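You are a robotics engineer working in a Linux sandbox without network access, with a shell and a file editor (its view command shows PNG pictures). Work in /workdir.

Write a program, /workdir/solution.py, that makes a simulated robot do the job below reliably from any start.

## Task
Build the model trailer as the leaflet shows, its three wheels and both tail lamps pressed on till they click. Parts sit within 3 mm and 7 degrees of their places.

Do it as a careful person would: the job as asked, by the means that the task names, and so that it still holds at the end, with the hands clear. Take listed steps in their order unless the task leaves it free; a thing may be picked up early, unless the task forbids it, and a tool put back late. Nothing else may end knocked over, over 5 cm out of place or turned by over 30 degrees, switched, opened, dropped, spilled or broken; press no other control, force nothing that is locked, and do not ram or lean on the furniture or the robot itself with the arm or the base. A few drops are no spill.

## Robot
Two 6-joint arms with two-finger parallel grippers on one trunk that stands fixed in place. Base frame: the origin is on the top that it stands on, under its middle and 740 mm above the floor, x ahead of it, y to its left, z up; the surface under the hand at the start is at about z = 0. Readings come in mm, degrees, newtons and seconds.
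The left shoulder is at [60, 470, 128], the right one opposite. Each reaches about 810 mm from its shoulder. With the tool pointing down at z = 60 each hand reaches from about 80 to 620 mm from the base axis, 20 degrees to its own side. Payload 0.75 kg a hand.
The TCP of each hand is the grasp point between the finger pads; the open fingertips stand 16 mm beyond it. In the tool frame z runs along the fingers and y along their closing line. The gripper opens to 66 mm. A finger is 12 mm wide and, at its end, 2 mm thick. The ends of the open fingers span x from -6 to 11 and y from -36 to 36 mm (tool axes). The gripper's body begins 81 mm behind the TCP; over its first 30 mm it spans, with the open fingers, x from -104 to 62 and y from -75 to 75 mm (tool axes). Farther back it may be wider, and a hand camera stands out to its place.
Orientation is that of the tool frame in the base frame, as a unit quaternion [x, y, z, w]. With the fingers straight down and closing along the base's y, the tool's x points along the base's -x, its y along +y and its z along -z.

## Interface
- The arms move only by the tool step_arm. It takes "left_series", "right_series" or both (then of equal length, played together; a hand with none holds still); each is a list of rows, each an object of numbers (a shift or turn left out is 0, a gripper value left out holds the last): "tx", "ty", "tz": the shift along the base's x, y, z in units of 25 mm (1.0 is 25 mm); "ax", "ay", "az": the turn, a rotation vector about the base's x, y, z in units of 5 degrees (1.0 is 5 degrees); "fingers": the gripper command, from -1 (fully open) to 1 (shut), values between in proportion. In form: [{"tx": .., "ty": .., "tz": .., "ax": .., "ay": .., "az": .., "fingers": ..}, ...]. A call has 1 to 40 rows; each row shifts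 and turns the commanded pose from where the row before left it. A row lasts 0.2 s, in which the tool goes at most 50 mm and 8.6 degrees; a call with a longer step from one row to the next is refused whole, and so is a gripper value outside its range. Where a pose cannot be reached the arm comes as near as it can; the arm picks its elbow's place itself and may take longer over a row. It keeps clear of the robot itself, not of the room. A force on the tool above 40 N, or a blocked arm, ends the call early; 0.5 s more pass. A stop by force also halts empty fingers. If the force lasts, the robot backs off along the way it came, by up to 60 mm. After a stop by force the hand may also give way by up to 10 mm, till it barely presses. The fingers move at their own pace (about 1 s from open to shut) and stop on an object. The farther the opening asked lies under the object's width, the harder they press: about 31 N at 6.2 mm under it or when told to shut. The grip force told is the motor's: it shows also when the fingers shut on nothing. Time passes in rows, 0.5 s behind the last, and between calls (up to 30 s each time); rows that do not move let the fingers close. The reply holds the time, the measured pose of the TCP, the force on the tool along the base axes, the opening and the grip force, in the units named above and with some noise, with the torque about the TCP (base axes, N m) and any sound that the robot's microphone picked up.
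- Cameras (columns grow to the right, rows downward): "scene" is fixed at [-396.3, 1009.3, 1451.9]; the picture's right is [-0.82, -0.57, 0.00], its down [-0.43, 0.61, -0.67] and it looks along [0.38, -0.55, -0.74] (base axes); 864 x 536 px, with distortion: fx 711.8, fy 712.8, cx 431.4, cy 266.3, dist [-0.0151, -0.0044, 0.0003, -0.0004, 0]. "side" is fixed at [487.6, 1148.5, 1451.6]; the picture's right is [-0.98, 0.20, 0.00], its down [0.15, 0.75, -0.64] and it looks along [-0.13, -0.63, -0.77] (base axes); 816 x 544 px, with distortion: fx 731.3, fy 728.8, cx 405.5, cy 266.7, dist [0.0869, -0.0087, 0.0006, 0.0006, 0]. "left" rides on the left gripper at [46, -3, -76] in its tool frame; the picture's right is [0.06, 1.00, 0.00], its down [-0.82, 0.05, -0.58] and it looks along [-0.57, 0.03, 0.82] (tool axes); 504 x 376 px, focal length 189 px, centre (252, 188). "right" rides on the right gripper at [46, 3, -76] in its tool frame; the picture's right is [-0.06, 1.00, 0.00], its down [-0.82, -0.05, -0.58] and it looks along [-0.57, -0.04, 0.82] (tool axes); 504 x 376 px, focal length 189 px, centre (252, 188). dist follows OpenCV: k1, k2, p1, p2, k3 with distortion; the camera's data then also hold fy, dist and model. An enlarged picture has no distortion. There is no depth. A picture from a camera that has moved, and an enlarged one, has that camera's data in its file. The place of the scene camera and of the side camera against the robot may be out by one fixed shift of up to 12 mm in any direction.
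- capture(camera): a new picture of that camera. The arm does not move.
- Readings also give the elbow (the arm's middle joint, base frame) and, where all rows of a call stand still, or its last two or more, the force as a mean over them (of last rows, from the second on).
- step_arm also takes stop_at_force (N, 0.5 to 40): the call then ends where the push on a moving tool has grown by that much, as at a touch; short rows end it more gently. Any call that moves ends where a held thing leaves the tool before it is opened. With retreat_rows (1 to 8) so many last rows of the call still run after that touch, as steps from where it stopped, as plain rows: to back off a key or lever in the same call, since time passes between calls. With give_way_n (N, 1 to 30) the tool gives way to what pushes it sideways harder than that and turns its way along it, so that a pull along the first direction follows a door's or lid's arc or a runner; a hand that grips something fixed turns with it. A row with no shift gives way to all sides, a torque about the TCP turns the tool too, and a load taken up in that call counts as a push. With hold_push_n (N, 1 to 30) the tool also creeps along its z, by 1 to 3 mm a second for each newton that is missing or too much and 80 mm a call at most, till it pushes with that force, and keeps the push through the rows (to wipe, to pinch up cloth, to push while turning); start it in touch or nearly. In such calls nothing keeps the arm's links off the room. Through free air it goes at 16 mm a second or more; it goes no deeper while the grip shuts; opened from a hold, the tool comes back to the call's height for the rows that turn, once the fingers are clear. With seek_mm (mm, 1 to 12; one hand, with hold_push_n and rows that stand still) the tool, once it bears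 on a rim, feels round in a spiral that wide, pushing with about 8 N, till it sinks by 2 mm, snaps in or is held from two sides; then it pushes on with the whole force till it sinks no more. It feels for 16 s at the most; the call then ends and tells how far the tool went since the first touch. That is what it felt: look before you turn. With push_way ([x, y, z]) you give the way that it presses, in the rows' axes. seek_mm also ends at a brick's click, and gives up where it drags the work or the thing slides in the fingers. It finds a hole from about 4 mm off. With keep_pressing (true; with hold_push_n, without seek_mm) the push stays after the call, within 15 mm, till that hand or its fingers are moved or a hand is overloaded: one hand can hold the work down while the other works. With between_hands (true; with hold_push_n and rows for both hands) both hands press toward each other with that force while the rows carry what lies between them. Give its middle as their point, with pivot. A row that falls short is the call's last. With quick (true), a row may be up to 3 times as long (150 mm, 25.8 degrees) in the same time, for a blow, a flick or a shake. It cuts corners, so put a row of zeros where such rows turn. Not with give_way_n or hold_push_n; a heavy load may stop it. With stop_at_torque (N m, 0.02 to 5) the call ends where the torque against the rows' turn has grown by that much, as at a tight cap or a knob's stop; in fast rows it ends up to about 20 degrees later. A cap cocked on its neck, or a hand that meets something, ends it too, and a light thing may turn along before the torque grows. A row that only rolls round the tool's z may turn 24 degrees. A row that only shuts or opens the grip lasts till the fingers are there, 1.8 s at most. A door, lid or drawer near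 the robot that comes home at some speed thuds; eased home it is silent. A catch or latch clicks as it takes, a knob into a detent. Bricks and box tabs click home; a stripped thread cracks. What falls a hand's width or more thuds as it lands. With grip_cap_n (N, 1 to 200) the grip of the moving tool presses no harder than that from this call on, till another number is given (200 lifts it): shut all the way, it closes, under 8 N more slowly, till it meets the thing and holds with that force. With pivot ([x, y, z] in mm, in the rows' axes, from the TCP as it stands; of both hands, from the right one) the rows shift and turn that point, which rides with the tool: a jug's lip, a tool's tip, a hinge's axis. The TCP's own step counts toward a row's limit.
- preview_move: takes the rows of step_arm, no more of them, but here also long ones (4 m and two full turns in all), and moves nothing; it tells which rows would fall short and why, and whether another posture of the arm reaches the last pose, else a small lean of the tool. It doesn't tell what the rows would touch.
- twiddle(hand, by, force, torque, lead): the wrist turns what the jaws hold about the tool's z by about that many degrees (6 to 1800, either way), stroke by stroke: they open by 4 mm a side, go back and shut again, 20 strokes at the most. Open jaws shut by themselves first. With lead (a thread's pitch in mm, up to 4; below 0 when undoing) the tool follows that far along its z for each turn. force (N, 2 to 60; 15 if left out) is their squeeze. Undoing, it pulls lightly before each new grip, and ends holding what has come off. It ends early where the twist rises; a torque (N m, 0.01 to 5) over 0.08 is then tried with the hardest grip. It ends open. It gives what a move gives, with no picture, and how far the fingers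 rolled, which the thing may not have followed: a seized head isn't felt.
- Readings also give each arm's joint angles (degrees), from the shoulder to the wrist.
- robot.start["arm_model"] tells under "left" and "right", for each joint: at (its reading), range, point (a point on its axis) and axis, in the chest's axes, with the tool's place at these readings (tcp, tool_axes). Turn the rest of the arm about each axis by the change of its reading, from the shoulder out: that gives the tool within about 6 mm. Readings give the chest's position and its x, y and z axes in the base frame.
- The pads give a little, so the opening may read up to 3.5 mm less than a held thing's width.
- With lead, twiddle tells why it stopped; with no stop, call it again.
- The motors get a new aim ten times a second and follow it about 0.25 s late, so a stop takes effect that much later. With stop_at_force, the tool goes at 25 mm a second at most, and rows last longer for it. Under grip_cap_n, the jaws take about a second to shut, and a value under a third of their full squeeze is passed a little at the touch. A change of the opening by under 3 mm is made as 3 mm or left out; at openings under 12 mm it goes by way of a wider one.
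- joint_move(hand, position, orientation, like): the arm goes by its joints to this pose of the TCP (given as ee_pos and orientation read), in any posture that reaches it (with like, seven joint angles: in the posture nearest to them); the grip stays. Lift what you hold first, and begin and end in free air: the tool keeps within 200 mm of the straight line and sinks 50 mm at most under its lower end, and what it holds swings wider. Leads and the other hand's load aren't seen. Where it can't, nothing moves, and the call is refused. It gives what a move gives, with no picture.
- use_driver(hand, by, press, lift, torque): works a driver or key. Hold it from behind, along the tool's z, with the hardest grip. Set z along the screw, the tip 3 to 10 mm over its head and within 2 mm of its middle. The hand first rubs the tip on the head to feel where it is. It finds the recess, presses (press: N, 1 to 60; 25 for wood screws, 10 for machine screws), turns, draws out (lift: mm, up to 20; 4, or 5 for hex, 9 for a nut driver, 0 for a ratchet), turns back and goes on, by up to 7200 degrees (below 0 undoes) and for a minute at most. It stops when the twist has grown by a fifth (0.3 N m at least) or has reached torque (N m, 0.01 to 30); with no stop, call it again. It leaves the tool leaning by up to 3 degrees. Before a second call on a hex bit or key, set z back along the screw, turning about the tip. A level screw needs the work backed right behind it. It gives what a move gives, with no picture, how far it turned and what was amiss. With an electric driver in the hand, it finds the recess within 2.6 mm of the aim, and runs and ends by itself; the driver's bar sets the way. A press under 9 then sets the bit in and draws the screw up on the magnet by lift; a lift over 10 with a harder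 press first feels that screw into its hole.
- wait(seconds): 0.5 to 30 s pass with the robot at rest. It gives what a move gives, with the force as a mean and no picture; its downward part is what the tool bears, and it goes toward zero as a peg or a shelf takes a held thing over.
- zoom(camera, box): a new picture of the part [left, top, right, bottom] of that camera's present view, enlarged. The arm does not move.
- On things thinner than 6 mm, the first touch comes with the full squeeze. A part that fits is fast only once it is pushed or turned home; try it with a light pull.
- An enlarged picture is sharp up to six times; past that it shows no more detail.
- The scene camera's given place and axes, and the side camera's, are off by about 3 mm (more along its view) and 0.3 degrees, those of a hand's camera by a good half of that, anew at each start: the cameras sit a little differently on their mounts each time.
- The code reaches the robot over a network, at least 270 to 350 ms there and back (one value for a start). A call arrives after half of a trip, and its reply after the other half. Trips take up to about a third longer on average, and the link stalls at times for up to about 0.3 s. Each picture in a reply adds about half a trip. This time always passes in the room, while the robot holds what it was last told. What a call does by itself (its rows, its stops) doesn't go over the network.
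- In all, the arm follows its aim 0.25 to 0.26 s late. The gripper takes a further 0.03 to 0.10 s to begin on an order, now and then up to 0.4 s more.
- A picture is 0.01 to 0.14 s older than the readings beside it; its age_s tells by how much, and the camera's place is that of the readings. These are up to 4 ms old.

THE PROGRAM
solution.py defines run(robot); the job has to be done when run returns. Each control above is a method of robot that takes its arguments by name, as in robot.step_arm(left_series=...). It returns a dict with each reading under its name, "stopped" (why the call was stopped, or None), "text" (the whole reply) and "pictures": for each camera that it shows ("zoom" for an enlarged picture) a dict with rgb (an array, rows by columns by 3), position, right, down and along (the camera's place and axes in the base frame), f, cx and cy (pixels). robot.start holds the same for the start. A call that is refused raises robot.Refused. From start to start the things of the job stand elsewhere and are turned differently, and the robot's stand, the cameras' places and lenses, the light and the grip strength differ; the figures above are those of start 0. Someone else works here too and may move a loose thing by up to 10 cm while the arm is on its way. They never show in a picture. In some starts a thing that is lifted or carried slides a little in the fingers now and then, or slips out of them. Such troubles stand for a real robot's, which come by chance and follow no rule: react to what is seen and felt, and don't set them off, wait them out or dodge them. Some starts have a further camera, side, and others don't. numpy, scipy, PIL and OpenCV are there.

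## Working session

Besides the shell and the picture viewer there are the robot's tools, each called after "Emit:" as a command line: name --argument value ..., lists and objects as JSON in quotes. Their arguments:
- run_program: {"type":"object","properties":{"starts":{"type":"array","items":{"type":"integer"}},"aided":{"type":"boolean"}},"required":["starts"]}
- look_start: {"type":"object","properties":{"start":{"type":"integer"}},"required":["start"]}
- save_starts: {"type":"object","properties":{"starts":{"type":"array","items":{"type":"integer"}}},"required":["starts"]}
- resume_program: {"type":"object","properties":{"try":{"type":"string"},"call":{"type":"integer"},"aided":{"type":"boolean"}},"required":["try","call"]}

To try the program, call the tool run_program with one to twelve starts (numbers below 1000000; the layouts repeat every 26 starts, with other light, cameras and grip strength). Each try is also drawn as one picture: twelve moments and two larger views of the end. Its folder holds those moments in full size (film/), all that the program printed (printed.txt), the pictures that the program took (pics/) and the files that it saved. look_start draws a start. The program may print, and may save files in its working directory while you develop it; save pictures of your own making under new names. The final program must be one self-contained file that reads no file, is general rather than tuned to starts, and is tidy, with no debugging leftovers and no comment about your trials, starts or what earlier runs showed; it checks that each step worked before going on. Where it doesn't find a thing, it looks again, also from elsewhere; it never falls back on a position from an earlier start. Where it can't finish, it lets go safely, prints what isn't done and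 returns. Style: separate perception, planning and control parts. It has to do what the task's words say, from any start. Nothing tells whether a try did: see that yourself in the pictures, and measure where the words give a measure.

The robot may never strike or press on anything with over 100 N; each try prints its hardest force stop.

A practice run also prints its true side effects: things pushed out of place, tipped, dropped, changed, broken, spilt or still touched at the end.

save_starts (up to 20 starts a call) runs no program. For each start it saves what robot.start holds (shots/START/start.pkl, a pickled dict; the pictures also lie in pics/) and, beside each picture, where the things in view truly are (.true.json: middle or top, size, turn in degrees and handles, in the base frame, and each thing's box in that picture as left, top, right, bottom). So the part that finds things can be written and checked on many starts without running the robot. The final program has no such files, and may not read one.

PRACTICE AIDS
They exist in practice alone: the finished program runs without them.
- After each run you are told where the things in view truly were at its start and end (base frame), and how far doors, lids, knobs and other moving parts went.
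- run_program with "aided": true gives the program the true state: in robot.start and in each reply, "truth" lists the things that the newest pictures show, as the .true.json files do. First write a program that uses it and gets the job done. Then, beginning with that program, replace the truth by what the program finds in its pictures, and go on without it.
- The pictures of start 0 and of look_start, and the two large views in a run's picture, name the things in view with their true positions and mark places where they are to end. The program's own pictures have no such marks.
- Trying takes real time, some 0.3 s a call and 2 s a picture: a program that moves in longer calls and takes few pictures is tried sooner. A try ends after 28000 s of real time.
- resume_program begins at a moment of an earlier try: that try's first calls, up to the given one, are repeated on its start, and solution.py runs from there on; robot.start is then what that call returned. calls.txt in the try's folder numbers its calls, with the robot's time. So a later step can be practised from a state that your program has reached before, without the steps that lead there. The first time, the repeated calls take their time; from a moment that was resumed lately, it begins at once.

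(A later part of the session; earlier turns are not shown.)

```bash
cd /workdir && cat src/10_shape.py src/12_models.py src/14_parts.py
```

```text
# =============================================================================
# Shapes: convex solids, which hide things and collide, and points on their edges
# =============================================================================

CORNER, LIMB, GROOVE, PAINT = range(4)
OWN, ANY, STEEL, STEEL_IN_OWN = range(4)
SLABS = 5
FAR = 1e4


class Shape:
    """A rigid thing. Each solid is the cut of five slabs; each edge point holds its
    place, its tangent, the normals of its two faces, its rounding, its kind, its weight and
    its tint, which tells the colour inside the edge. A smooth thing shows no creases."""

    def __init__(self, spacing=2., smooth=False):
        self.spacing, self.smooth, self.tint = spacing, smooth, OWN
        self.colour = self.telltale = None
        self.edges = np.zeros((0, 16))
        self.normals = np.zeros((0, SLABS, 3))
        self.bounds = np.zeros((0, SLABS, 2))

    def solid(self, normals, bounds, T=np.eye(4)):
        spare = SLABS - len(normals)
        normals = np.array(list(normals) + [Z] * spare, float) @ T[:3, :3].T
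        bounds = np.array(list(bounds) + [(-FAR, FAR)] * spare, float)
        self.normals = np.concatenate([self.normals, [normals]])
        self.bounds = np.concatenate([self.bounds, [bounds + (normals @ T[:3, 3])[:, None]]])

    def points(self, places, tangents, faces_a, faces_b, rounding, kind, T, weight=1.):
        count = len(places)
        axes = [np.broadcast_to(v, (count, 3)) @ T[:3, :3].T for v in (tangents, faces_a, faces_b)]
        rows = np.hstack([apply(T, places), *axes, np.tile([rounding, kind, weight, self.tint], (count, 1))])
        self.edges = np.vstack([self.edges, rows])

    def line(self, a, b, face_a, face_b, rounding=0., kind=CORNER, T=np.eye(4), weight=1.):
        a, b = np.array(a, float), np.array(b, float)
        count = max(1, int(round(norm(b - a) / self.spacing - 0.6)))
        places = a + (np.arange(count)[:, None] + 1) / (count + 1) * (b - a)
        if kind == CORNER:
            places = places - rounding * (np.array(face_a) + face_b)
        self.points(places, unit(b - a), face_a, face_b, rounding, kind, T, weight)

    def box_edges(self, lo, hi, rounding=0.5, skip="", T=np.eye(4), weight=1.):
        """The edges of a box, but for those of the faces named in skip, as in "-z +x"."""
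        ends = np.array([lo, hi], float)
        for along in range(3):
            i, j = (along + 1) % 3, (along + 2) % 3
            for si, sj in itertools.product((0, 1), repeat=2):
                if "-+"[si] + "xyz"[i] in skip or "-+"[sj] + "xyz"[j] in skip:
                    continue
                a, b = ends[0] + rounding, ends[1] - rounding
                a[i] = b[i] = ends[si, i]
                a[j] = b[j] = ends[sj, j]
                self.line(a, b, np.eye(3)[i] * (2 * si - 1), np.eye(3)[j] * (2 * sj - 1),
                          rounding, T=T, weight=weight)

    def block(self, lo, hi, T=np.eye(4)):
        self.solid(np.eye(3), zip(lo, hi), T)

    def box(self, lo, hi, rounding=0.5, skip="", T=np.eye(4), weight=1.):
        self.block(lo, hi, T)
        self.box_edges(lo, hi, rounding, skip, T, weight)

    def pocket(self, outer, inner, z0, z1, T=np.eye(4)):
        """Four walls round a rectangle; outer and inner are half sizes."""
        (ox, oy), (ix, iy) = outer, inner
        self.box_edges((-ox, -oy, z0), (ox, oy, z1), 0.7, T=T)
        for half in (T, T @ rot_z(180)):
            self.block((ix, -oy, z0), (ox, oy, z1), half)
            self.block((-ox, iy, z0), (ox, oy, z1), half)
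            for z, face, rounding in ((z1, Z, 0.5), (z0 + 0.1, -Z, 0.3)):
                self.line((ix, -iy, z), (ix, iy, z), face, -X, rounding, T=half)
                self.line((-ix, iy, z), (ix, iy, z), face, -Y, rounding, T=half)

    def ring(self, radius, z, face=1, wall=1, rounding=0., kind=CORNER, T=np.eye(4), weight=1.):
        """A circle round z between a flat face (1 up, -1 down) and a wall (1 outer, -1 inner)."""
        count = max(10, int(2 * np.pi * radius / self.spacing))
        angles = np.arange(count) * 2 * np.pi / count
        out = np.stack([np.cos(angles), np.sin(angles), 0 * angles], 1)
        places = out * (radius - wall * rounding) + Z * (z - face * rounding)
        second = face * Z if kind == PAINT else wall * out
        self.points(places, np.cross(Z, out), face * Z, second, rounding, kind, T, weight)

    def drum(self, radius, z0, z1, T=np.eye(4)):
        sides = [rot_z(45 * k)[:3, 0] for k in range(4)]
        self.solid(sides + [Z], [(-0.93 * radius, 0.93 * radius)] * 4 + [(z0, z1)], T)

    def rod(self, radius, z0, z1, T=np.eye(4), weight=1.):
        """A cylinder round z, with its two outlines."""
        self.drum(radius, z0, z1, T)
        for a, b in ((z0, z1), (z1, z0)):
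            self.line(Z * a, Z * b, X, Y, radius, LIMB, T, weight)

    def add(self, other, T=np.eye(4), edges=True):
        R = T[:3, :3]
        for normals, bounds in zip(other.normals, other.bounds):
            self.solid(normals, bounds, T)
        if edges:
            e = other.edges
            moved = [apply(T, e[:, :3])] + [e[:, k:k + 3] @ R.T for k in (3, 6, 9)] + [e[:, 12:]]
            self.edges = np.vstack([self.edges, np.hstack(moved)])
        return self

    def surface(self):
        """The places of the edge points on the surface."""
        e = self.edges[self.edges[:, 13] == CORNER]
        return e[:, :3] + e[:, 12:13] * (e[:, 6:9] + e[:, 9:12])

    def outline(self, eye):
        """The edge points that face an eye: their rows, places and outward directions."""
        e = self.edges
        place, tangent, a, b, kind = e[:, :3], e[:, 3:6], e[:, 6:9], e[:, 9:12], e[:, 13]
        rounding = e[:, 12:13]
        to_eye = eye - place
        sight = unit(to_eye)
        see_a, see_b = (a * sight).sum(1) > 0.03, (b * sight).sum(1) > 0.03
        out = unit(np.cross(tangent, sight))
        limb = kind == LIMB
        out[~limb & ((out * (a + b)).sum(1) < 0)] *= -1
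        across = to_eye - tangent * (to_eye * tangent).sum(1, keepdims=True)
        sine = np.minimum(rounding / np.linalg.norm(across, axis=1, keepdims=True), 0.9)
        grazing = np.sqrt(1 - sine ** 2) * out + sine * unit(across)
        crease = see_a & see_b & ~limb
        places = place + rounding * np.where(crease[:, None], unit(a + b), grazing)
        blurred = crease & (kind == CORNER) & self.smooth
        rows = np.flatnonzero((see_a | see_b | limb) & ~blurred & (np.abs((tangent * sight).sum(1)) < 0.97))
        return rows, places[rows], out[rows], crease[rows]

    def hides(self, eye, points, grow=0., slack=0.4):
        """Whether a solid, grown by so much, lies between the eye and each point."""
        if not len(points) or not len(self.normals):
            return np.zeros(len(points), bool)
        rays = (points - eye).astype(np.float32)
        limit = 1 - slack / np.linalg.norm(rays, axis=1)
        enter = np.zeros((len(self.normals), len(rays)), np.float32)
        leave = np.tile(limit, (len(self.normals), 1))
        for k in range(SLABS):
            normals = self.normals[:, k]
            rate = normals.astype(np.float32) @ rays.T
            rate[np.abs(rate) < 1e-6] = 1e-6
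            lo, hi = ((self.bounds[:, k, side] + g - normals @ eye).astype(np.float32)[:, None] / rate
                      for side, g in ((0, -grow), (1, grow)))
            enter = np.maximum(enter, np.minimum(lo, hi))
            leave = np.minimum(leave, np.maximum(lo, hi))
        return (enter < leave).any(0)

    def clearance(self, points):
        """About how far each point lies outside the shape; below 0 inside."""
        along = np.einsum("mkc,nc->nmk", self.normals, points)
        return np.maximum(self.bounds[..., 0] - along, along - self.bounds[..., 1]).max(2).min(1)


def mirrors(sx=(1, -1), sy=(1, -1)):
    return [np.diag([a, b, 1., 1.]) for a in sx for b in sy]


# The chassis frame lies on the table under the middle of the four posts, with x to the rear.
DECK = 47.
AXLE = shift(8, 0, 28)
CHASSIS_MIDDLE = np.array([-57, 0, DECK])


def chassis_shape():
    s = Shape(2.5)
    s.box((-114, -48, 41), (96, 48, DECK), 0.7)
    for y in range(-30, 31, 10):
        s.line((-68, y, DECK + 0.1), (68, y, DECK + 0.1), Z, Z, kind=GROOVE)
    s.pocket((25.5, 17.5), (22.5, 14.5), DECK, 53)
    for M in mirrors():
        s.box((70, 38, DECK), (80, 48, 79), 0.5, "-x -y", M)
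        for a, b in ((-5, -2.4), (2.4, 5)):
            s.box((64, 43 + a, DECK), (70, 43 + b, 79), 0.4, "+x", M)
            s.box((75 + a, 32, DECK), (75 + b, 38, 79), 0.4, "+y", M)
        s.rod(2.4, 79, 90, M @ shift(75, 43))
        s.box((33, 48, 41), (45, 74, 45), 0.6, "-y", shift(8) @ M)
        s.rod(2.4, 45, 53, shift(8) @ M @ shift(39, 64))
    for M in mirrors(sx=(1,)):
        s.pocket((10.5, 17.5), (7.5, 15), DECK, 57, M @ shift(-99, 30.5))
        s.box((-7, 0, -7), (7, 53.8, 7), 1.2, "-y", AXLE @ M)
        s.box((87, 32, DECK), (91, 40, 55), 0.5, "", M)
        for x in (82, -100):
            s.rod(2.5, 2, 41, M @ shift(x, 34))
            s.ring(6, 2, T=M @ shift(x, 34))
    s.box_edges((-13, -13, DECK), (13, 13, 57), 1.0, "-y +y", shift(-99))
    s.ring(10.35, 57, 1, -1, 0.3, T=shift(-99))
    s.block((-13, -13, DECK), (13, 13, 56.7), shift(-99))
    s.box((-191, -6, 35), (-114, 6, 45), 1., "+x -x")
    s.box((-152, -8, 31), (-136, 8, 46.8), 1.2)
    s.ring(6, 2, T=shift(-178))
    s.block((-210, -6, 33), (-191, 6, 54))
    return s


TIP = 16.2


def finger_corners(back):
    """The corners of a finger's cross section, so far behind its tip."""
    x0, x1, y0, y1 = -2 - 0.37 * back, 8.1 + 0.19 * back, 0.1 * back, 1.56 + 0.46 * back
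    return np.array([(x, y, TIP - back) for x, y in ((x1, y0), (x1, y1), (x0, y1), (x0, y0))])


def finger_shape(side):
    """One finger in the tool frame, with its tip on the middle plane."""
    s = Shape(1.5)
    M = np.diag([1., side, 1., 1.])
    tip, root = finger_corners(0), finger_corners(20)
    faces = unit(np.cross(root - tip, np.roll(tip, -1, 0) - tip))
    s.solid(list(faces) + [Z], [(-FAR, n @ p) for n, p in zip(faces, tip)] + [(-60, TIP)], M)
    s.block((-20, 6, -56), (28, 26, -42), M)
    for k in range(4):
        s.line(tip[k], root[k], faces[k - 1], faces[k], T=M)
        s.line(tip[k - 1], tip[k], faces[k - 1], Z, T=M, weight=2)
    return s


def hand_shape():
    """The gripper's rail, its bracket and the wrist."""
    s = Shape()
    s.block((-25, -75, -112), (25, 75, -81))
    s.block((-104, -30, -140), (0, 30, -85))
    s.block((-35, -35, -230), (35, 35, -112))
    return s


CHASSIS = chassis_shape()
FINGERS = {side: finger_shape(side) for side in (1, -1)}
HAND = hand_shape()


# =============================================================================
# The loose parts. Each frame lies in the middle of the underside; a wheel's lies
# in the middle of the tyre, with the stub pointing down.
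# =============================================================================

def rounded(length, width, height, rounding, seam=None):
    s = Shape(1.2, smooth=True)
    lo, hi = np.array([-length / 2, -width / 2, 0]), np.array([length / 2, width / 2, height])
    s.box_edges(lo, hi, rounding)
    s.block(lo + 0.25 * rounding, hi - 0.25 * rounding)
    for T in (np.eye(4), rot_z(180)) if seam else ():
        s.line((hi[0], lo[1] + rounding, seam), (hi[0], hi[1] - rounding, seam), X, X, kind=GROOVE, T=T, weight=0.5)
        s.line((lo[0] + rounding, hi[1], seam), (hi[0] - rounding, hi[1], seam), Y, Y, kind=GROOVE, T=T, weight=0.5)
    return s


def wheel_shape():
    s = Shape(1.5, smooth=True)
    s.rod(26.1, -9.2, 9.2)
    for face in (1, -1):
        s.ring(26, face * 8.9, face, 1, 0.1, weight=0.4)
    s.tint = STEEL_IN_OWN
    s.ring(13.25, 9.4, kind=PAINT, weight=2)
    s.tint = STEEL
    s.rod(2, -21, -12)
    s.ring(2, -21, -1, 1, 0.5)
    return s


def mudguard_shape():
    s = Shape(1.5)
    s.box((-18, -12, 14), (18, 12, 18), 0.1, "-x +x")
    top, foot = np.array([18, 0, 18]), np.array([32.3, 0, 4])
    slope = unit(foot - top)
    for M in mirrors(sy=(1,)):
        s.box((32.3, -12, 0), (46, 12, 4), 0.2, "-x", M)
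        s.ring(2.95, 4, 1, -1, 0.1, T=M @ shift(39))
        s.box((0, -12, -4), (norm(foot - top), 12, 0), 0.1, "-x +x",
              M @ pose(np.array([slope, Y, np.cross(slope, Y)]).T, top))
        s.line(top - 12 * Y, top + 12 * Y, Z, np.cross(slope, Y), T=M)
    return s


def can_shape():
    s = rounded(14, 29, 34.4, 3)
    s.box((-1.3, -8.7, 37.4), (1.3, 8.7, 39.5), 0.7, weight=0.5)
    return s


def bottle_shape():
    s = Shape(1.2, smooth=True)
    s.rod(10, 0, 25)
    s.drum(7, 0, 31)
    s.ring(10, 33, 1, 1, 8.6)
    s.tint = ANY
    s.ring(10, 0, -1, 1, 1, weight=0.5)
    s.rod(2.9, 33, 37)
    s.ring(2.9, 38, 1, 1, 0.3)
    return s


def rack_shape():
    s = Shape(2.5)
    for M in mirrors():
        s.box((-6, -6, 0), (6, 6, 8), 0.7, "-x -y", M @ shift(75, 43))
        s.ring(3, 8, 1, -1, 0.2, T=M @ shift(75, 43))
        s.box((29, 25.5, 8), (39, 29, 13), 0.5, "", M, 0.5)
        s.box((35.5, 10, 8), (39, 20, 13), 0.5, "", M, 0.5)
    for y in (-43, 43):
        s.box((-69, y - 5, 0), (69, y + 5, 8), 0.8, "-x +x")
    for x in (-75, -34, 0, 34, 75):
        s.box((x - 5, -38, 0), (x + 5, 38, 8), 0.8, "-y +y")
    return s


def board_shape(length):
    s = Shape(1.5)
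    s.box((-length / 2, -2, 0), (length / 2, 2, 32), 0.8)
    s.edges[np.abs(s.edges[:, 4]) > 0.9, 14] = 5
    s.edges[np.abs(s.edges[:, 5]) > 0.9, 14] = 2
    return s


def tent_shape():
    s = rounded(70, 50, 20, 4.3)
    s.tint = ANY
    for x in (-19.05, -16.85, 16.85, 19.05):
        s.line((x, -8, 20), (x, 8, 20), Z, Z, kind=PAINT, weight=2)
    return s


class Kind:
    """A sort of part. Its colour holds the ranges of hue, saturation and brightness; its telltale
    is the share of these that nothing round it has. A grip is a point between the fingertips, the
    closing axis and the width there. The part stays put with one of its ups pointing upward."""

    def __init__(self, name, shape, colour, grips, ups=(Z,), turns=2, telltale=True):
        self.name, self.shape, self.grips = name, shape, grips
        shape.colour, shape.telltale = colour, colour if telltale is True else telltale
        self.symmetries = [rot_z(360 * k / turns) for k in range(turns)]
        self.round = turns > 2
        self.points = shape.surface()
        self.middle = (self.points.min(0) + self.points.max(0)) / 2
        self.radius = np.linalg.norm(self.points - self.middle, axis=1).max()
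        self.rests = [shift(z=-(self.points @ up).min()) @ aligning(up, Z) for up in ups]


WOOD, PLANKS = ((24, 44), (0.42, 0.9), (25, 300)), ((27, 41), (0.59, 0.85), (25, 300))
WHEEL = Kind("wheel", wheel_shape(), ((-180, 180), (0, 0.22), (0, 70)),
             [((0, 0, 0), Y, 52.4), ((18, 0, 0), Z, 20)], (X, -Z), 24)
MUDGUARD = Kind("mudguard", mudguard_shape(), ((60, 130), (0.12, 0.9), (15, 300)), [((0, 0, 16), Y, 24)], (Z, Y, -Z))
LAMP = Kind("tail lamp", rounded(12, 18, 15, 1.6, 10), ((20, 45), (0.75, 9), (15, 300)), [((0, 0, 9), Y, 18)], (Z, X, Y))
CHEST = Kind("tool chest", rounded(44, 28, 24, 1.6, 18.3), ((45, 65), (0.7, 9), (15, 300)),
             [((0, 0, 15), Y, 28), ((0, 0, 15), X, 44)], (Z, Y, X))
CAN = Kind("jerry can", can_shape(), ((-20, 18), (0.4, 9), (15, 300)), [((0, 0, 25), Y, 29), ((0, 0, 25), X, 14)], (Z, X, Y))
BOTTLE = Kind("gas bottle", bottle_shape(), ((-180, -60), (0.1, 9), (15, 300)), [((0, 0, 20), Y, 20)], (Z, X), 24,
              ((-170, -100), (0.3, 9), (15, 300)))
LONG_BOARD = Kind("long board", board_shape(139), WOOD, [((0, 0, 22), Y, 4)], (Z, Y), telltale=PLANKS)
SHORT_BOARD = Kind("short board", board_shape(75), WOOD, [((0, 0, 22), Y, 4)], (Z, Y), telltale=PLANKS)
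RACK = Kind("roof rack", rack_shape(), ((-180, 180), (0, 0.2), (40, 300)), [((0, 0, 5), X, 10)], telltale=None)
TENT = Kind("tent case", tent_shape(), ((28, 60), (0.15, 0.5), (35, 300)), [((0, 0, 12), Y, 50)], telltale=None)
KINDS = (WHEEL, MUDGUARD, LAMP, CHEST, CAN, BOTTLE, RACK, TENT, LONG_BOARD, SHORT_BOARD)
```

```bash
cd /workdir && cat src/28_detect.py src/30_eyes.py
```

```text
# =============================================================================
# Perception: telling the parts in a picture
# =============================================================================

# The heights of the table, of a tray and of the battens on it.
LEVELS = (0., 6., 14.)


def open_pixels(view):
    """1 where none of the view's screens shows."""
    pixels = np.stack(np.meshgrid(np.arange(2, view.width, 4), np.arange(2, view.height, 4)), -1)
    ends = view.on_level(pixels.reshape(-1, 2), 0)
    free = np.ones(len(ends), bool)
    for shape, T, grow in view.screens:
        free[free] = ~shape.hides(apply(inv(T), view.T[:3, 3]), apply(inv(T), ends[free]), grow + 1)
    return cv2.resize(free.reshape(pixels.shape[:2]).astype(np.uint8), (view.width, view.height))


def blob_places(kind, view, free):
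    """The places of the patches that have a part's telltale colour and about its size."""
    mask = cv2.morphologyEx(view.mask(kind.shape.telltale).astype(np.uint8) & free, cv2.MORPH_CLOSE, None)
    _, _, stats, centres = cv2.connectedComponentsWithStats(cv2.morphologyEx(mask, cv2.MORPH_OPEN, np.ones((5, 5))))
    places = []
    for (_, _, width, height, area), centre in zip(stats[1:], centres[1:]):
        place = view.on_level(centre, 4 + apply(kind.rests[0], kind.middle)[2])
        size = kind.radius * view.scale(place)
        if 0.15 < area / size ** 2 < 6 and size / 2 < max(width, height) < 4.5 * size:
            places.append((area, place))
    return [(place, None) for _, place in sorted(places, key=lambda p: -p[0])[:6]]


def outline_places(kind, view, free, most=3, cell=1.5):
    """The places and lies at which the picture, seen from straight above, has a part's outline."""
    corners = view.on_level([(0, 0), (view.width, 0), (0, view.height), (view.width, view.height)], 0)[:, :2]
    lo, hi = np.maximum(corners.min(0), (0, -620)), np.minimum(corners.max(0), (620, 620))
    cells = np.stack(np.meshgrid(*(np.arange(a, b, cell) for a, b in zip(lo, hi)), 0), -1)[:, :, 0]
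    pad = int(kind.radius / cell) + 2
    found = []
    for rest in kind.rests:
        rest = shift(*-apply(rest, kind.middle)[:2]) @ rest
        rows, points, out, _ = kind.shape.outline(apply(inv(rest), 1e4 * Z))
        points, out, weights = apply(rest, points), out @ rest[:3, :3].T, kind.shape.edges[rows, 14]
        keep = (np.arange(len(rows)) % (len(rows) // 120 + 1) == 0) | (weights > 1)
        height = LEVELS[1] + np.median(points[:, 2])
        pixels = view.project(cells + height * Z)
        maps = edge_maps(sample(view.smooth, pixels), 1.5)[0] * view.shows(pixels) * sample(free, pixels)
        maps = np.pad(maps, ((0, 0), (pad, pad), (pad, pad)))
        best, yaws = np.zeros((2, *cells.shape[:2]), np.float32)
        for yaw in np.arange(0, 180, 2.):
            R = rot_z(yaw)[:2, :3]
            total = np.zeros_like(best)
            for (x, y), k, w in zip(np.round(points[keep] @ R.T / cell).astype(int) + pad,
                                    direction_bins(out[keep] @ R.T), weights[keep] / weights[keep].sum()):
                total += np.float32(w) * maps[k, y:y + best.shape[0], x:x + best.shape[1]]
            yaws[total > best] = yaw
            best = np.maximum(best, total)
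        best *= sample(cv2.dilate(view.mask(kind.shape.colour), None), pixels)
        peaks = (best == cv2.dilate(best, np.ones((25, 25), np.uint8))) & (best > 0.08)
        found += [(best[y, x], cells[y, x] + height * Z, rot_z(yaws[y, x]) @ rest) for y, x in np.argwhere(peaks)]
    return [(place, lie) for _, place, lie in sorted(found, key=lambda f: -f[0])[:most]]


def lying_flat(kind, T):
    """T, turned about the part's middle into the nearest way of resting."""
    ups = [T[:3, :3] @ S[:3, :3] @ rest[2, :3] for rest in kind.rests for S in kind.symmetries]
    middle = apply(T, kind.middle)
    return shift(*middle) @ aligning(max(ups, key=lambda up: up[2]), Z) @ shift(*-middle) @ T


def fit_resting(kind, start, view, reach):
    """Fits a part that lies on the table or a tray, or that leans on something."""
    rough = fit_shape(kind.shape, start, [view], certainty((20, 20, 3), (1, 1, 20)), reach)
    flat = lying_flat(kind, rough.T)
    sight = apply(flat, kind.middle) - view.T[:3, 3]
    bottom, expected = (apply(T, kind.points)[:, 2].min() for T in (flat, start))
    fits = [(-0.08, fit_shape(kind.shape, rough.T, [view], certainty((20, 20, 3), (6, 6, 20)), 3))]
    for height in LEVELS:
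        fit = fit_shape(kind.shape, shift(*sight * (height - bottom) / sight[2]) @ flat, [view],
                        certainty((20, 20, 0.4), (0.1, 0.1, 20)), 2.5)
        fits.append((-0.002 * abs(height - expected), fit))
    return max(fits, key=lambda f: f[0] + f[1].support)[1]


def identify(kind, view, place, lie=None, reach=12.):
    """The best fit of a part whose middle is near a place, lying about so or else in any way."""
    step = min(20, 4 / kind.radius / RAD)
    if lie is None:
        lies = [rot_z(yaw) @ rest for rest in kind.rests
                for yaw in np.arange(0, 360 if abs(rest[2, 2]) < 0.95 else 1 if kind.round else 180, step)]
    else:
        lies = [rot_z(yaw) @ lie for yaw in step * np.arange(-1, 1.1, 0.5)]
    poses = []
    for T in lies:
        middle = apply(T, kind.middle)
        height = LEVELS[1] + middle[2] - apply(T, kind.points)[:, 2].min()
        sight = place - view.T[:3, 3]
        spot = place + (sight * (height - place[2]) / sight[2] if lie is None else 0)
        poses.append(shift(*(spot - middle)[:2], height - middle[2]) @ T)
    found = search_shape(kind.shape, poses, view, grid(reach, 2), max(1.5, 2 * view.scale(place)), best=40, most=120)
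    starts = []
    for _, T in found:
        if len(starts) < 6 and all(norm(difference(T, U)[3:]) > 2.5 * step for U in starts):
            starts.append(T)
    rough = [fit_shape(kind.shape, T, [view], certainty((20, 20, 4), (2, 2, 20)), 5) for T in starts]
    fits = [fit_resting(kind, f.T, view, 2) for f in sorted(rough, key=lambda f: -f.score)[:2]]
    return max(fits, key=lambda f: f.score, default=Fit(poses[0]))


def convincing(kind, fit, view, support=0.6):
    """Whether most of the part is in view, and most of that was found."""
    whole = copy.copy(view)
    whole.screens, whole.centre, whole.width, whole.height = [], view.centre + FAR, 2 * FAR, 2 * FAR
    return fit.support > support and fit.count > 0.55 * len(Outline(kind.shape, fit.T, whole).places)


def search_chassis(trailer, view, centre, reach, yaws, prior):
    """The best fit of the chassis, with its middle within reach of centre, at one of these yaws."""
    poses = [shift(*centre[:2]) @ rot_z(yaw) @ shift(*-CHASSIS_MIDDLE[:2]) for yaw in yaws]
    scale = view.f / norm(view.T[:3, 3] - (*centre[:2], DECK))
    found = search_shape(trailer, poses, view, grid(reach, 5), max(1.5, 3.5 * scale), best=6)
    return max((fit_shape(trailer, T, [view], prior, 6) for _, T in found), key=lambda f: f.score, default=Fit(poses[0]))


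# =============================================================================
# Perception: keeping track of the chassis and the parts with the hand cameras
# =============================================================================

class Trouble(Exception):
    """A step did not work out as it should."""


class Part:
    """A part with its pose: on the table, or in the tool frame while it is held."""

    def __init__(self, kind, T, grasp=None):
        self.kind, self.T, self.grasp = kind, T, grasp

    @property
    def middle(self):
        return apply(self.T, self.kind.middle)

    @property
    def points(self):
        return apply(self.T, self.kind.points[::len(self.kind.points) // 60 + 1])


def hand_screens(tool, gap):
    """The parts of a hand that may stand between a camera and a thing."""
    return [(FINGERS[side], tool @ shift(0, side * gap / 2), 1.2) for side in FINGERS] + [(HAND, tool, 2)]


def look(arm, points, margin=0., screens=()):
    """An enlarged picture of the hand camera that holds these points and a margin (mm) round them."""
    camera = arm.lens.moved(arm.tool @ arm.calibration.mount)
    size = np.array([camera.width, camera.height], float)
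    around = np.reshape(points, (-1, 1, 3)) + margin * grid(1, 1, camera.T[:3, :2].T)
    pixels = np.clip(camera.project(around.reshape(-1, 3)), 0, size)
    half = size * np.clip(((np.ptp(pixels, axis=0) + 12) / size).max(), 1 / 6, 1) / 2
    middle = np.clip((pixels.min(0) + pixels.max(0)) / 2, half, size - half)
    box = np.round(np.concatenate([middle - half, middle + half])).tolist()
    view = View(arm.rig.call("zoom", camera=arm.name, box=box)["pictures"]["zoom"], arm.cast)
    arm.q = joints_for(arm.shoulder, view.given @ inv(arm.calibration.given_mount))
    hands = hand_screens(arm.tool, arm.gap) + hand_screens(arm.other.tool, arm.other.gap)
    return view.moved(arm.tool @ arm.calibration.mount, hands + list(screens))


ON_TABLE = certainty((20, 20, 2), (0.4, 0.4, 10))


class Scene:
    """What is known of the things on the table: the trailer as built so far, and the loose parts."""

    def __init__(self, arms):
        self.arms = arms
        self.chassis = None
        self.trailer = CHASSIS
        self.mounted = {}
        self.loose = []

    def mount(self, seat, T):
        """Notes a part as sitting at T in the chassis frame, or with None as gone from its seat."""
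        self.mounted = {s: U for s, U in {**self.mounted, seat: T}.items() if U is not None}
        self.trailer = Shape().add(CHASSIS)
        for s, U in self.mounted.items():
            self.trailer.add(s.kind.shape, U, s.kind is RACK)

    def obstacles(self, near, but=None):
        parts = [(p.kind.shape, p.T) for p in self.loose if p is not but and norm(p.middle - near) < 130 + p.kind.radius]
        return parts + [(self.trailer, self.chassis)]

    def screens(self, near, but=None):
        return [(shape, T, 0.5) for shape, T in self.obstacles(near, but)] + self.held_screens()

    def held_screens(self):
        return [(arm.held.kind.shape, arm.tool @ arm.held.T, 1.5) for arm in self.arms if arm.held]

    def chassis_points(self):
        return apply(self.chassis, CHASSIS.surface()[::20])

    def track_chassis(self, arm):
        """Finds the chassis anew in a picture of this arm."""
        view = look(arm, self.chassis_points(), 5, self.held_screens())
        fit = fit_shape(self.trailer, self.chassis, [view], ON_TABLE, 6)
        centre, yaw = apply(self.chassis, CHASSIS_MIDDLE), yaw_of(self.chassis)
        for reach, swing in ((25, 9), (130, 60)):
            if fit.support < 0.74:
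                if reach > 50:
                    view = look(arm, centre + grid(220, 110), 0, self.held_screens())
                found = search_chassis(self.trailer, view, centre, reach, yaw + np.arange(-swing, swing + 1, 3), ON_TABLE)
                fit = max(fit, found, key=lambda f: f.score)
        trace("track", arm.name, fit.support, fit.count, difference(self.chassis, fit.T), view=view, items=[(self.trailer, fit.T)])
        if fit.support < 0.62 or fit.count < 60:
            raise Trouble("the chassis was not seen")
        self.chassis = level(fit.T)
        return fit.T

    def spot(self, arm, points, wanted):
        """Adds the loose parts that this arm's camera shows round these points, up to so many of each kind."""
        def known():
            return [(p.kind.shape, p.T, 0.5) for p in self.loose] + [(self.trailer, self.chassis, 0.), (ROOM, np.eye(4), 0.)]

        view = look(arm, points, 0, known())
        free = open_pixels(view)
        for kind, count in wanted.items():
            for place, lie in (blob_places if kind.shape.telltale else outline_places)(kind, view, free) if count else ():
                if not count or any(p.kind.shape.clearance(apply(inv(p.T), [place]))[0] < 3 for p in self.loose):
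                    continue
                close = look(arm, place, 0.8 * kind.radius + 12, known())
                fit = identify(kind, close, place, lie)
                good = convincing(kind, fit, close)
                trace("found" if good else "nofind", kind.name, fit.support, apply(fit.T, kind.middle), fit.T[2, :3], view=close, items=[(kind.shape, fit.T)])
                if good:
                    self.loose.append(Part(kind, fit.T))
                    count -= 1
        trace("survey", arm.name, view=view)

    def refit(self, arm, part):
        """Fits a loose part anew from close by; one that is not there is forgotten."""
        view = look(arm, part.points, 8, self.screens(part.middle, part))
        fit = fit_resting(part.kind, part.T, view, 6)
        if fit.support < 0.7:
            fit = max(fit, identify(part.kind, view, part.middle, part.T), key=lambda f: f.score)
        trace("refit", part.kind.name, fit.support, difference(part.T, fit.T), view=view, items=[(part.kind.shape, fit.T)])
        if fit.support < 0.55:
            self.loose.remove(part)
            raise Trouble(f"the {part.kind.name} is not where it was seen")
        part.T = fit.T

    def register(self, arm, seat, points):
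        """A close picture of these points, with its camera placed in the chassis frame."""
        around = apply(self.chassis, seat.T[:3, 3] * (0.7, 0.4, 0) + grid(80, 80) + DECK * Z)
        views = [look(arm, around, 10), look(arm, points, 8)]
        steps = np.pad(grid(9, 6), ((0, 0), (0, 3)))
        fit = seek_shape(self.trailer, arm.outlook @ self.chassis, views, ON_TABLE, steps, 0.76, self.held_screens())
        if fit.support < 0.55:
            trace("register failed", arm.name, fit.support, fit.count, views=views, items=[(self.trailer, fit.T)])
            raise Trouble("the chassis was not seen")
        to_chassis = inv(fit.T)
        screens = [(shape, to_chassis @ T, grow) for shape, T, grow in views[1].screens]
        return views[1].moved(to_chassis @ views[1].T, screens + [(self.trailer, np.eye(4), 0.)]), fit

    def stereo(self, arm, seat, points):
        """Views of these points from both hands in the chassis frame, and the chassis as this arm sees it."""
        (far, by_other), (near, by_own) = (self.register(a, seat, points) for a in (arm.other, arm))
        self.note = (np.array([by_other.support, by_own.support]), "moved", difference(arm.other.outlook @ self.chassis, by_other.T)[[0, 1, 5]], "cams", difference(by_other.T, by_own.T)[[0, 1, 2, 5]])
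        self.chassis = level(by_own.T)
        arm.outlook, arm.other.outlook = by_own.T @ inv(self.chassis), by_other.T @ inv(self.chassis)
        return [far, near], by_own.T

    def gauge(self, arm, seat):
        """Measures how the arm holds its part, near its seat; gives the chassis as this arm sees it."""
        held = arm.held
        views, chassis = self.stereo(arm, seat, np.vstack([apply(arm.tool, held.points), apply(self.chassis, seat.T[:3, 3])]))
        tool = inv(chassis) @ arm.tool
        pinch = apply(tool @ held.T, held.grasp.point)
        slips = [difference(tool @ held.T, shift(*pinch + way) @ turn(angle * tool[:3, 1]) @ shift(*-pinch) @ tool @ held.T)
                 for angle in (0, -12, 12, -28, 28) for way in grid(7, 7, (tool[:3, 0], tool[:3, 2]))]
        prior = certainty((3, 1, 3), (0.8, 5, 0.8), tool)
        fit = seek_shape(held.kind.shape, tool @ held.T, views, prior, slips, 0.74)
        trace("gauge", fit.support, "off", seat.offset(fit.T), "inhand", difference(held.T, inv(tool) @ fit.T), *self.note,
              views=views, items=[(self.trailer, np.eye(4)), (held.kind.shape, fit.T)], dump=(tool, held.T))
        if fit.support < 0.45:
            raise Trouble(f"the {held.kind.name} was not seen in the fingers")
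        held.T = inv(tool) @ fit.T
        return chassis

    def inspect(self, arm, seat, T):
        """The fit, in the chassis frame, of a part that was let go at T near its seat."""
        views, _ = self.stereo(arm, seat, apply(self.chassis @ T, seat.kind.points))
        steps = np.pad(grid(5, 5, (X, Y, Z)), ((0, 0), (0, 3)))
        fit = seek_shape(seat.kind.shape, T, views, certainty(3, 3), steps, 0.74)
        trace("inspect", seat.name, fit.support, "off", seat.offset(fit.T), *self.note, views=views, items=[(self.trailer, np.eye(4)), (seat.kind.shape, fit.T)])
        return fit
```

```bash
cd /workdir && cat src/20_vision.py src/25_calib.py
```

```text
# =============================================================================
# Perception: fitting shapes to the edges in pictures
# =============================================================================

# Brightness and two colour differences, which count more because they hold less grain.
TONES = np.array([[1 / 3, 1 / 3, 1 / 3], [1, 0, -1], [0.6, -1.2, 0.6]], np.float32)
STEEL_GREY = (-180, 180), (0, 0.25), (70, 300)


class View:
    """A picture with its camera; T is the camera's pose in the frame that poses are fitted in."""

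    def __init__(self, picture, cast=0j):
        self.rgb = np.asarray(picture["rgb"])
        self.height, self.width = self.rgb.shape[:2]
        self.f = float(picture["f"])
        self.focal = np.array([self.f, picture.get("fy", self.f)])
        self.centre = np.array([picture["cx"], picture["cy"]]) - 0.5
        self.dist = list(picture.get("dist", (0, 0)))[:2]
        axes = np.array([picture[k] for k in ("right", "down", "along")]).T
        self.given = pose(Rotation.from_matrix(axes).as_matrix(), picture["position"])
        self.T = self.given
        self.screens = []
        self.cast, self.masks = cast, {}
        self.smooth = cv2.GaussianBlur(self.rgb.astype(np.float32), (0, 0), 0.7)
        self.tones = cv2.transform(self.smooth, TONES)

    def moved(self, T, screens=None):
        """The same picture with its camera at another pose. Screens are the (shape, pose, margin)
        of things that block the view."""
        view = copy.copy(self)
        view.T = T
        view.screens = self.screens if screens is None else list(screens)
        return view

    def chroma(self):
        """Each pixel's hue and saturation as one complex number, and its brightness."""
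        red, green, blue = cv2.split(np.log(self.smooth + 8))
        return red - (green + blue) / 2 + np.complex64(0.866j) * (green - blue), np.exp((red + green + blue) / 3)

    def grey(self):
        """The colour cast that the camera gives to the grey table."""
        chroma, light = self.chroma()
        grey = chroma[(np.abs(chroma - 0.1) < 0.2) & (light > 80)]
        return complex(np.median(grey.real), np.median(grey.imag)) if len(grey) > 1000 else self.cast

    def mask(self, colour):
        """1 for the pixels within these ranges of hue, saturation and brightness."""
        if colour not in self.masks:
            chroma, light = self.chroma()
            values = np.angle(chroma - self.cast, deg=True), np.abs(chroma - self.cast), light
            self.masks[colour] = np.all([(lo <= v) & (v <= hi) for v, (lo, hi) in zip(values, colour)], 0).astype(np.float32)
        return self.masks[colour]

    def project(self, points):
        local = (np.asarray(points, float) - self.T[:3, 3]) @ self.T[:3, :3]
        plane = local[..., :2] / np.maximum(local[..., 2:], 1e-3)
        if self.dist[0]:
            r2 = np.minimum((plane ** 2).sum(-1, keepdims=True), 1)
            plane = plane * (1 + self.dist[0] * r2 + self.dist[1] * r2 ** 2)
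        return self.centre + self.focal * plane

    def ray(self, pixels):
        plane = (np.asarray(pixels, float) - self.centre) / self.focal
        plane = plane / (1 + self.dist[0] * (plane ** 2).sum(-1, keepdims=True))
        return np.concatenate([plane, np.ones_like(plane[..., :1])], -1) @ self.T[:3, :3].T

    def on_level(self, pixels, z):
        rays = self.ray(pixels)
        return self.T[:3, 3] + rays * (z - self.T[2, 3]) / np.minimum(rays[..., 2:], -1e-3)

    def scale(self, point):
        """Pixels per mm at this point."""
        return self.f / max((point - self.T[:3, 3]) @ self.T[:3, 2], 1.)

    def shows(self, pixels, margin=3):
        return ((pixels > margin) & (pixels < np.array([self.width, self.height]) - 1 - margin)).all(-1)


def sample(image, pixels):
    """The image at an array (n, m, 2) of pixel places."""
    return cv2.remap(image, pixels.astype(np.float32), None, cv2.INTER_LINEAR, borderMode=cv2.BORDER_REPLICATE)


class Outline:
    """The edge points of a shape that one view should show, in the shape's own frame."""

    def __init__(self, shape, T, view, screens=(), most=900):
        eye = apply(inv(T), view.T[:3, 3])
        rows, places, out, crease = shape.outline(eye)
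        keep = np.flatnonzero(view.shows(view.project(apply(T, places))))
        for other, U, grow in view.screens + list(screens):
            to_other = inv(U) @ T
            keep = keep[~other.hides(apply(to_other, eye), apply(to_other, places[keep]), grow)]
        keep = keep[np.linspace(0, len(keep) - 1, min(len(keep), most)).astype(int)]
        keep = keep[~shape.hides(eye, places[keep] + 0.6 * unit(eye - places[keep]), -0.35)]
        self.view = view
        self.places, self.out, self.crease = places[keep], out[keep], crease[keep]
        edges = shape.edges[rows[keep]]
        self.rows = rows[keep]
        self.tangents, self.kinds, self.weights = edges[:, 3:6], edges[:, 13], edges[:, 14]
        self.shape, self.tints = shape, edges[:, 15]
        self.rim = np.zeros(len(keep), bool)
        if shape.telltale:
            self.rim = ~shape.hides(eye, self.places + 1.5 * self.out, slack=-200)

    def pixels(self, T):
        """Where the points lie in the picture, and the outward normals there."""
        project = self.view.project
        pixels = project(apply(T, self.places))
        along = unit(project(apply(T, self.places + 0.1 * self.tangents)) - pixels)
        normals = along[:, ::-1] * (1, -1)
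        outward = project(apply(T, self.places + 0.1 * self.out)) - pixels
        normals[(normals * outward).sum(1) < 0] *= -1
        return pixels, normals

    def measure(self, T, reach):
        """Finds the few best edges within reach (pixels) across each point."""
        self.origin, self.normals = pixels, normals = self.pixels(T)
        stride = max(1., reach / 25)
        steps = stride * np.arange(-int(reach / stride) - 3, int(reach / stride) + 4)
        line = pixels[:, None] + steps[:, None] * normals[:, None]
        side = 1.5 * normals[:, None, ::-1] * (1, -1)
        before, middle, after = (sample(self.view.tones, line + k * side) for k in (-1, 0, 1))
        profile = (before + middle + after) / 3
        across = np.sqrt(((profile[:, 3:-1] - profile[:, 1:-3]) ** 2).sum(2)) / 2
        lengthwise = np.sqrt(((after - before)[:, 2:-2] ** 2).sum(2)) / 3
        response = across - 0.7 * lengthwise
        grey = profile[..., 0]
        valley = np.abs((grey[:, 4:] + grey[:, :-4]) / 2 - grey[:, 2:-2]) - np.abs(grey[:, 4:] - grey[:, :-4]) / 4
        grooves = self.kinds == GROOVE
        response[grooves] = 0.6 * valley[grooves]
        left, mid, right = response[:, :-2], response[:, 1:-1], response[:, 2:]
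        peaks = np.where((mid >= left) & (mid > right), np.maximum(100 * mid / (grey[:, 3:-3] + 25), 0), 0)
        fitting = self.colouring(line) if self.shape.colour else 1
        merits = fitting * peaks ** 2 / (peaks ** 2 + 1.5 ** 2) * np.sqrt(
            np.minimum(1, peaks / ((fitting * peaks).max(1, keepdims=True) + 1e-6)))
        best = np.argsort(-merits, axis=1)[:, :4]
        fine = np.clip((left - right) / (2 * np.minimum(left + right - 2 * mid, -1e-6)), -0.5, 0.5)
        self.offsets = steps[3:-3][best] + stride * np.take_along_axis(fine, best, 1)
        self.merits = np.take_along_axis(merits, best, 1)

    def colouring(self, line):
        """How well the colours on both sides of each place on the lines suit the shape's edge."""
        def sides(colour):
            member = sample(self.view.mask(colour), line)
            return (member[:, :-6] + member[:, 1:-5]) / 2, (member[:, 5:-1] + member[:, 6:]) / 2

        inner, outer = sides(self.shape.colour)[0], sides(self.shape.telltale or self.shape.colour)[1]
        steel, beyond = sides(STEEL_GREY) if (self.tints >= STEEL).any() else (0, 0)
        suits = (np.minimum(1, 1.6 * inner) * (1 - 0.9 * self.rim[:, None] * outer ** 2), 1,
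                 np.minimum(1, 1.6 * steel) * (1 - 0.9 * beyond ** 2), np.minimum(1, 2.5 * steel * outer))
        return np.maximum(np.choose(self.tints.astype(int)[:, None], suits), 0.02)

    def match(self, T, spread):
        """For each point: how far off its likeliest edge lies, and how much that counts."""
        moved = ((self.view.project(apply(T, self.places)) - self.origin) * self.normals).sum(1)
        errors = self.offsets - moved[:, None]
        odds = self.merits * np.exp(-0.5 * (errors / spread) ** 2)
        total = odds.sum(1)
        return (odds * errors).sum(1) / (total + 1e-9), total / (total + 0.25) * 1.25

    def slopes(self, T):
        """Pixels across each point per mm of shift and per degree of turn of the shape."""
        camera = self.view.T
        world = apply(T, self.places)
        local = (world - camera[:3, 3]) @ camera[:3, :3]
        depth = local[:, 2:]
        pull = np.hstack([self.normals, -(self.normals * local[:, :2]).sum(1, keepdims=True) / depth])
        pull = (pull * self.view.f / depth) @ camera[:3, :3].T
        return np.hstack([pull, np.cross(world - T[:3, 3], pull) * RAD])


class Fit:
    """A fitted pose, the share of its visible edges that were found, and its certainty."""

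    def __init__(self, T, support=0., count=0, information=np.zeros((6, 6)), outlines=()):
        self.T, self.support, self.count = T, support, count
        self.information, self.outlines = information, outlines
        self.score = support * count / (count + 10)


def certainty(mm, degrees, axes=np.eye(4)):
    """The information matrix of a pose that may be off by so much along and about these axes."""
    sigma = np.concatenate([np.broadcast_to(mm, 3), np.broadcast_to(degrees, 3)]).astype(float)
    R = np.kron(np.eye(2), axes[:3, :3])
    return R @ np.diag(sigma ** -2) @ R.T


def fit_shape(shape, start, views, prior, reach=2., screens=(), anchor=None):
    """Moves a shape from start onto the edges that lie within reach (mm) in the views.
    prior is the certainty that holds it to the anchor pose (by default to start)."""
    T = start
    anchor = start if anchor is None else anchor
    result = Fit(start)
    for mm in np.geomspace(reach, 0.4, 2 + (reach > 2.2) + (reach > 6.5)):
        outlines = [o for o in (Outline(shape, T, view, screens) for view in views) if len(o.places) > 3]
        if not outlines:
            return Fit(start)
        spans = []
        for o in outlines:
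            distance = np.median((apply(T, o.places) - o.view.T[:3, 3]) @ o.view.T[:3, 2])
            scale = o.view.f / distance
            spans.append((max(1.2, 0.6 * mm * scale), max(0.7, 0.15 * scale)))
            o.measure(T, 2.2 * spans[-1][0] + 1)
        for stage in np.linspace(0, 1, 6):
            information, pull, found, weight = np.zeros((6, 6)), np.zeros(6), 0., 0.
            for o, (wide, narrow) in zip(outlines, spans):
                spread = max(narrow, wide * 0.4 ** stage)
                errors, trust = o.match(T, spread)
                slopes = o.slopes(T)
                weighted = slopes.T * (trust * o.weights / (2 * spread) ** 2)
                information += weighted @ slopes
                pull += weighted @ errors
                counts = o.weights * np.where(o.crease & (o.kinds == CORNER), 0.3, 1)
                found += trust @ counts
                weight += counts.sum()
            T = nudged(T, np.linalg.solve(information + prior, pull + prior @ difference(T, anchor)))
        result = Fit(T, found / weight, sum(len(o.places) for o in outlines), information, outlines)
    return result


def seek_shape(shape, start, views, prior, steps, good=0.8, screens=()):
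    """The best fit from start or, failing a good one, from start nudged by each of these steps."""
    best = fit_shape(shape, start, views, prior, 2.5, screens)
    for step in [np.zeros(6), *steps]:
        if best.support > good:
            break
        best = max(best, fit_shape(shape, nudged(start, step), views, prior, 6, screens), key=lambda f: f.score)
    return best


def direction_bins(normals):
    return np.round(np.arctan2(normals[:, 1], normals[:, 0]) * 8 / np.pi).astype(int) % 8


def edge_maps(rgb, blur):
    """For eight directions, how near (within blur pixels) each pixel is to an edge across it."""
    shrink = min(1., 1.5 / blur)
    tones = cv2.transform(100 * np.log(rgb + 25), TONES)
    if shrink < 1:
        tones = cv2.resize(tones, None, fx=shrink, fy=shrink, interpolation=cv2.INTER_AREA)
    gx, gy = (cv2.Sobel(tones, cv2.CV_32F, *order, scale=1 / 8) for order in ((1, 0), (0, 1)))
    xx, xy, yy = (cv2.transform(m, np.ones((1, 3), np.float32)) for m in (gx * gx, gx * gy, gy * gy))
    maps = []
    for angle in np.arange(8) * np.pi / 8:
        c, s = float(np.cos(angle)), float(np.sin(angle))
        power = np.maximum(c * c * xx + 2 * c * s * xy + s * s * yy, 0)
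        clean = power / (power + 12 * np.maximum(xx + yy - power, 0) + 6)
        near = cv2.GaussianBlur(clean, (0, 0), 0.8)
        maps.append(near - 0.5 * cv2.blur(clean, (13, 13)))
    return np.stack(maps), shrink


def search_shape(shape, poses, view, shifts, blur, screens=(), best=3, most=250):
    """Tries each pose at each shift (mm) against the view; gives the best few with their scores."""
    maps, shrink = edge_maps(view.smooth, blur)
    found = []
    for T in poses:
        outline = Outline(shape, T, view, screens, most)
        if len(outline.places) < 8:
            continue
        bins = direction_bins(outline.pixels(T)[1])
        pixels = view.project(apply(T, outline.places) + shifts[:, None])
        inside = view.shows(pixels, 1 / shrink)
        cells = np.where(inside[..., None], (pixels + 0.5) * shrink, 0).astype(int)
        weights = outline.weights * np.where(outline.crease, 0.3, 1)
        scores = (maps[bins, cells[..., 1], cells[..., 0]] * inside) @ weights / weights.sum()
        found.append((scores.max(), shift(*shifts[scores.argmax()]) @ T))
    return sorted(found, key=lambda f: -f[0])[:best]


def grid(reach, step, axes=(X, Y)):
    """Shifts on a square grid, within reach of no shift."""
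    ticks = np.arange(-int(reach / step), int(reach / step) + 1) * step
    cells = np.array(list(itertools.product(ticks, repeat=len(axes)))) @ np.array(axes)
    return cells[np.linalg.norm(cells, axis=1) <= reach + 1e-6]


# =============================================================================
# Perception: where the hands and their cameras truly are
# =============================================================================

class Calibration:
    """The errors of an arm's readings: the offsets of its joints, and how far its base, its
    fingers and its camera sit off their given places."""

    JOINTS, BASE, TOOL, CAMERA = slice(0, 6), slice(6, 12), slice(12, 15), slice(15, 18)
    SPREAD = np.array([1, 0.6, 0.8, 3, 2, 5] + [2, 2, 2, 0.5, 0.5, 0.01] + [1.2, 1.2, 1] + [0.2, 0.2, 0.1])

    def __init__(self, shoulder, given_mount):
        self.shoulder, self.given_mount = shoulder, given_mount
        self.camera_shift = np.zeros(3)
        self.set(np.zeros(len(self.SPREAD)))

    def set(self, errors):
        self.errors = errors.copy()
        self.base = nudged(shift(*self.shoulder), errors[self.BASE])
        self.mount = nudged(self.given_mount, np.concatenate([self.camera_shift, errors[self.CAMERA]]))

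    def tool(self, q):
        return self.base @ chain(np.zeros(3), q + self.errors[self.JOINTS])[0] @ shift(*self.errors[self.TOOL])

    def joints(self, T):
        flange = inv(self.base) @ T @ shift(*-self.errors[self.TOOL])
        return joints_for(np.zeros(3), flange) - self.errors[self.JOINTS]

    def tool_in(self, view):
        """The true pose of the tool when the hand camera took this view."""
        return self.tool(joints_for(self.shoulder, view.given @ inv(self.given_mount)))

    def fit_fingers(self, finger_views):
        """Finds the camera's place on the hand from (view, opening) pairs of the fingers."""
        views = {side: [view.moved(shift(0, -side * gap / 2) @ self.given_mount, ()) for view, gap in finger_views]
                 for side in FINGERS}
        prior = certainty(3, 0.02)
        T = np.eye(4)
        for reach in (4, 1.5, 1):
            fits = [fit_shape(FINGERS[side], T, views[side], prior, reach) for side in FINGERS]
            total = prior + sum(f.information for f in fits)
            T = nudged(T, np.linalg.solve(total, sum(f.information @ difference(T, f.T) for f in fits)))
        if min(f.support for f in fits) < 0.6:
            return False
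        self.camera_shift = -T[:3, 3]
        self.set(self.errors)
        return True


def calibrate(sightings, chassis):
    """Finds the errors that make all sightings show one level chassis. A sighting holds a
    calibration, a view and the chassis' fit in it. Gives the chassis and each sighting's misfit."""
    calibrations = list(dict.fromkeys(c for c, _, _ in sightings))
    floor = np.diag([0.15] * 3 + [0.03] * 3) ** 2
    weights = [np.linalg.cholesky(np.linalg.inv(np.linalg.inv(f.information) + floor)).T for _, _, f in sightings]
    count = 6 * len(sightings)

    def placed(x):
        return nudged(chassis, np.array([x[0], x[1], 0, 0, 0, x[2]]))

    def misfits(x):
        for c, errors in zip(calibrations, np.split(x[3:], len(calibrations))):
            c.set(errors)
        seen = [w @ difference(placed(x), c.tool_in(view) @ c.mount @ inv(view.T) @ f.T)
                for w, (c, view, f) in zip(weights, sightings)]
        return np.concatenate(seen + [c.errors / c.SPREAD for c in calibrations])

    x = np.concatenate([np.zeros(3)] + [c.errors for c in calibrations])
    for robust in (1e3, 4, 2):
        now = misfits(x)
        slopes = np.array([(misfits(x + step) - now) / 1e-3 for step in 1e-3 * np.eye(len(x))])
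        trust = np.ones(len(now))
        trust[:count] = 1 / (1 + (now[:count] / robust) ** 2)
        x = x - np.linalg.solve(slopes * trust @ slopes.T, slopes * trust @ now)
    return placed(x), np.linalg.norm(misfits(x)[:count].reshape(-1, 6), axis=1)
```

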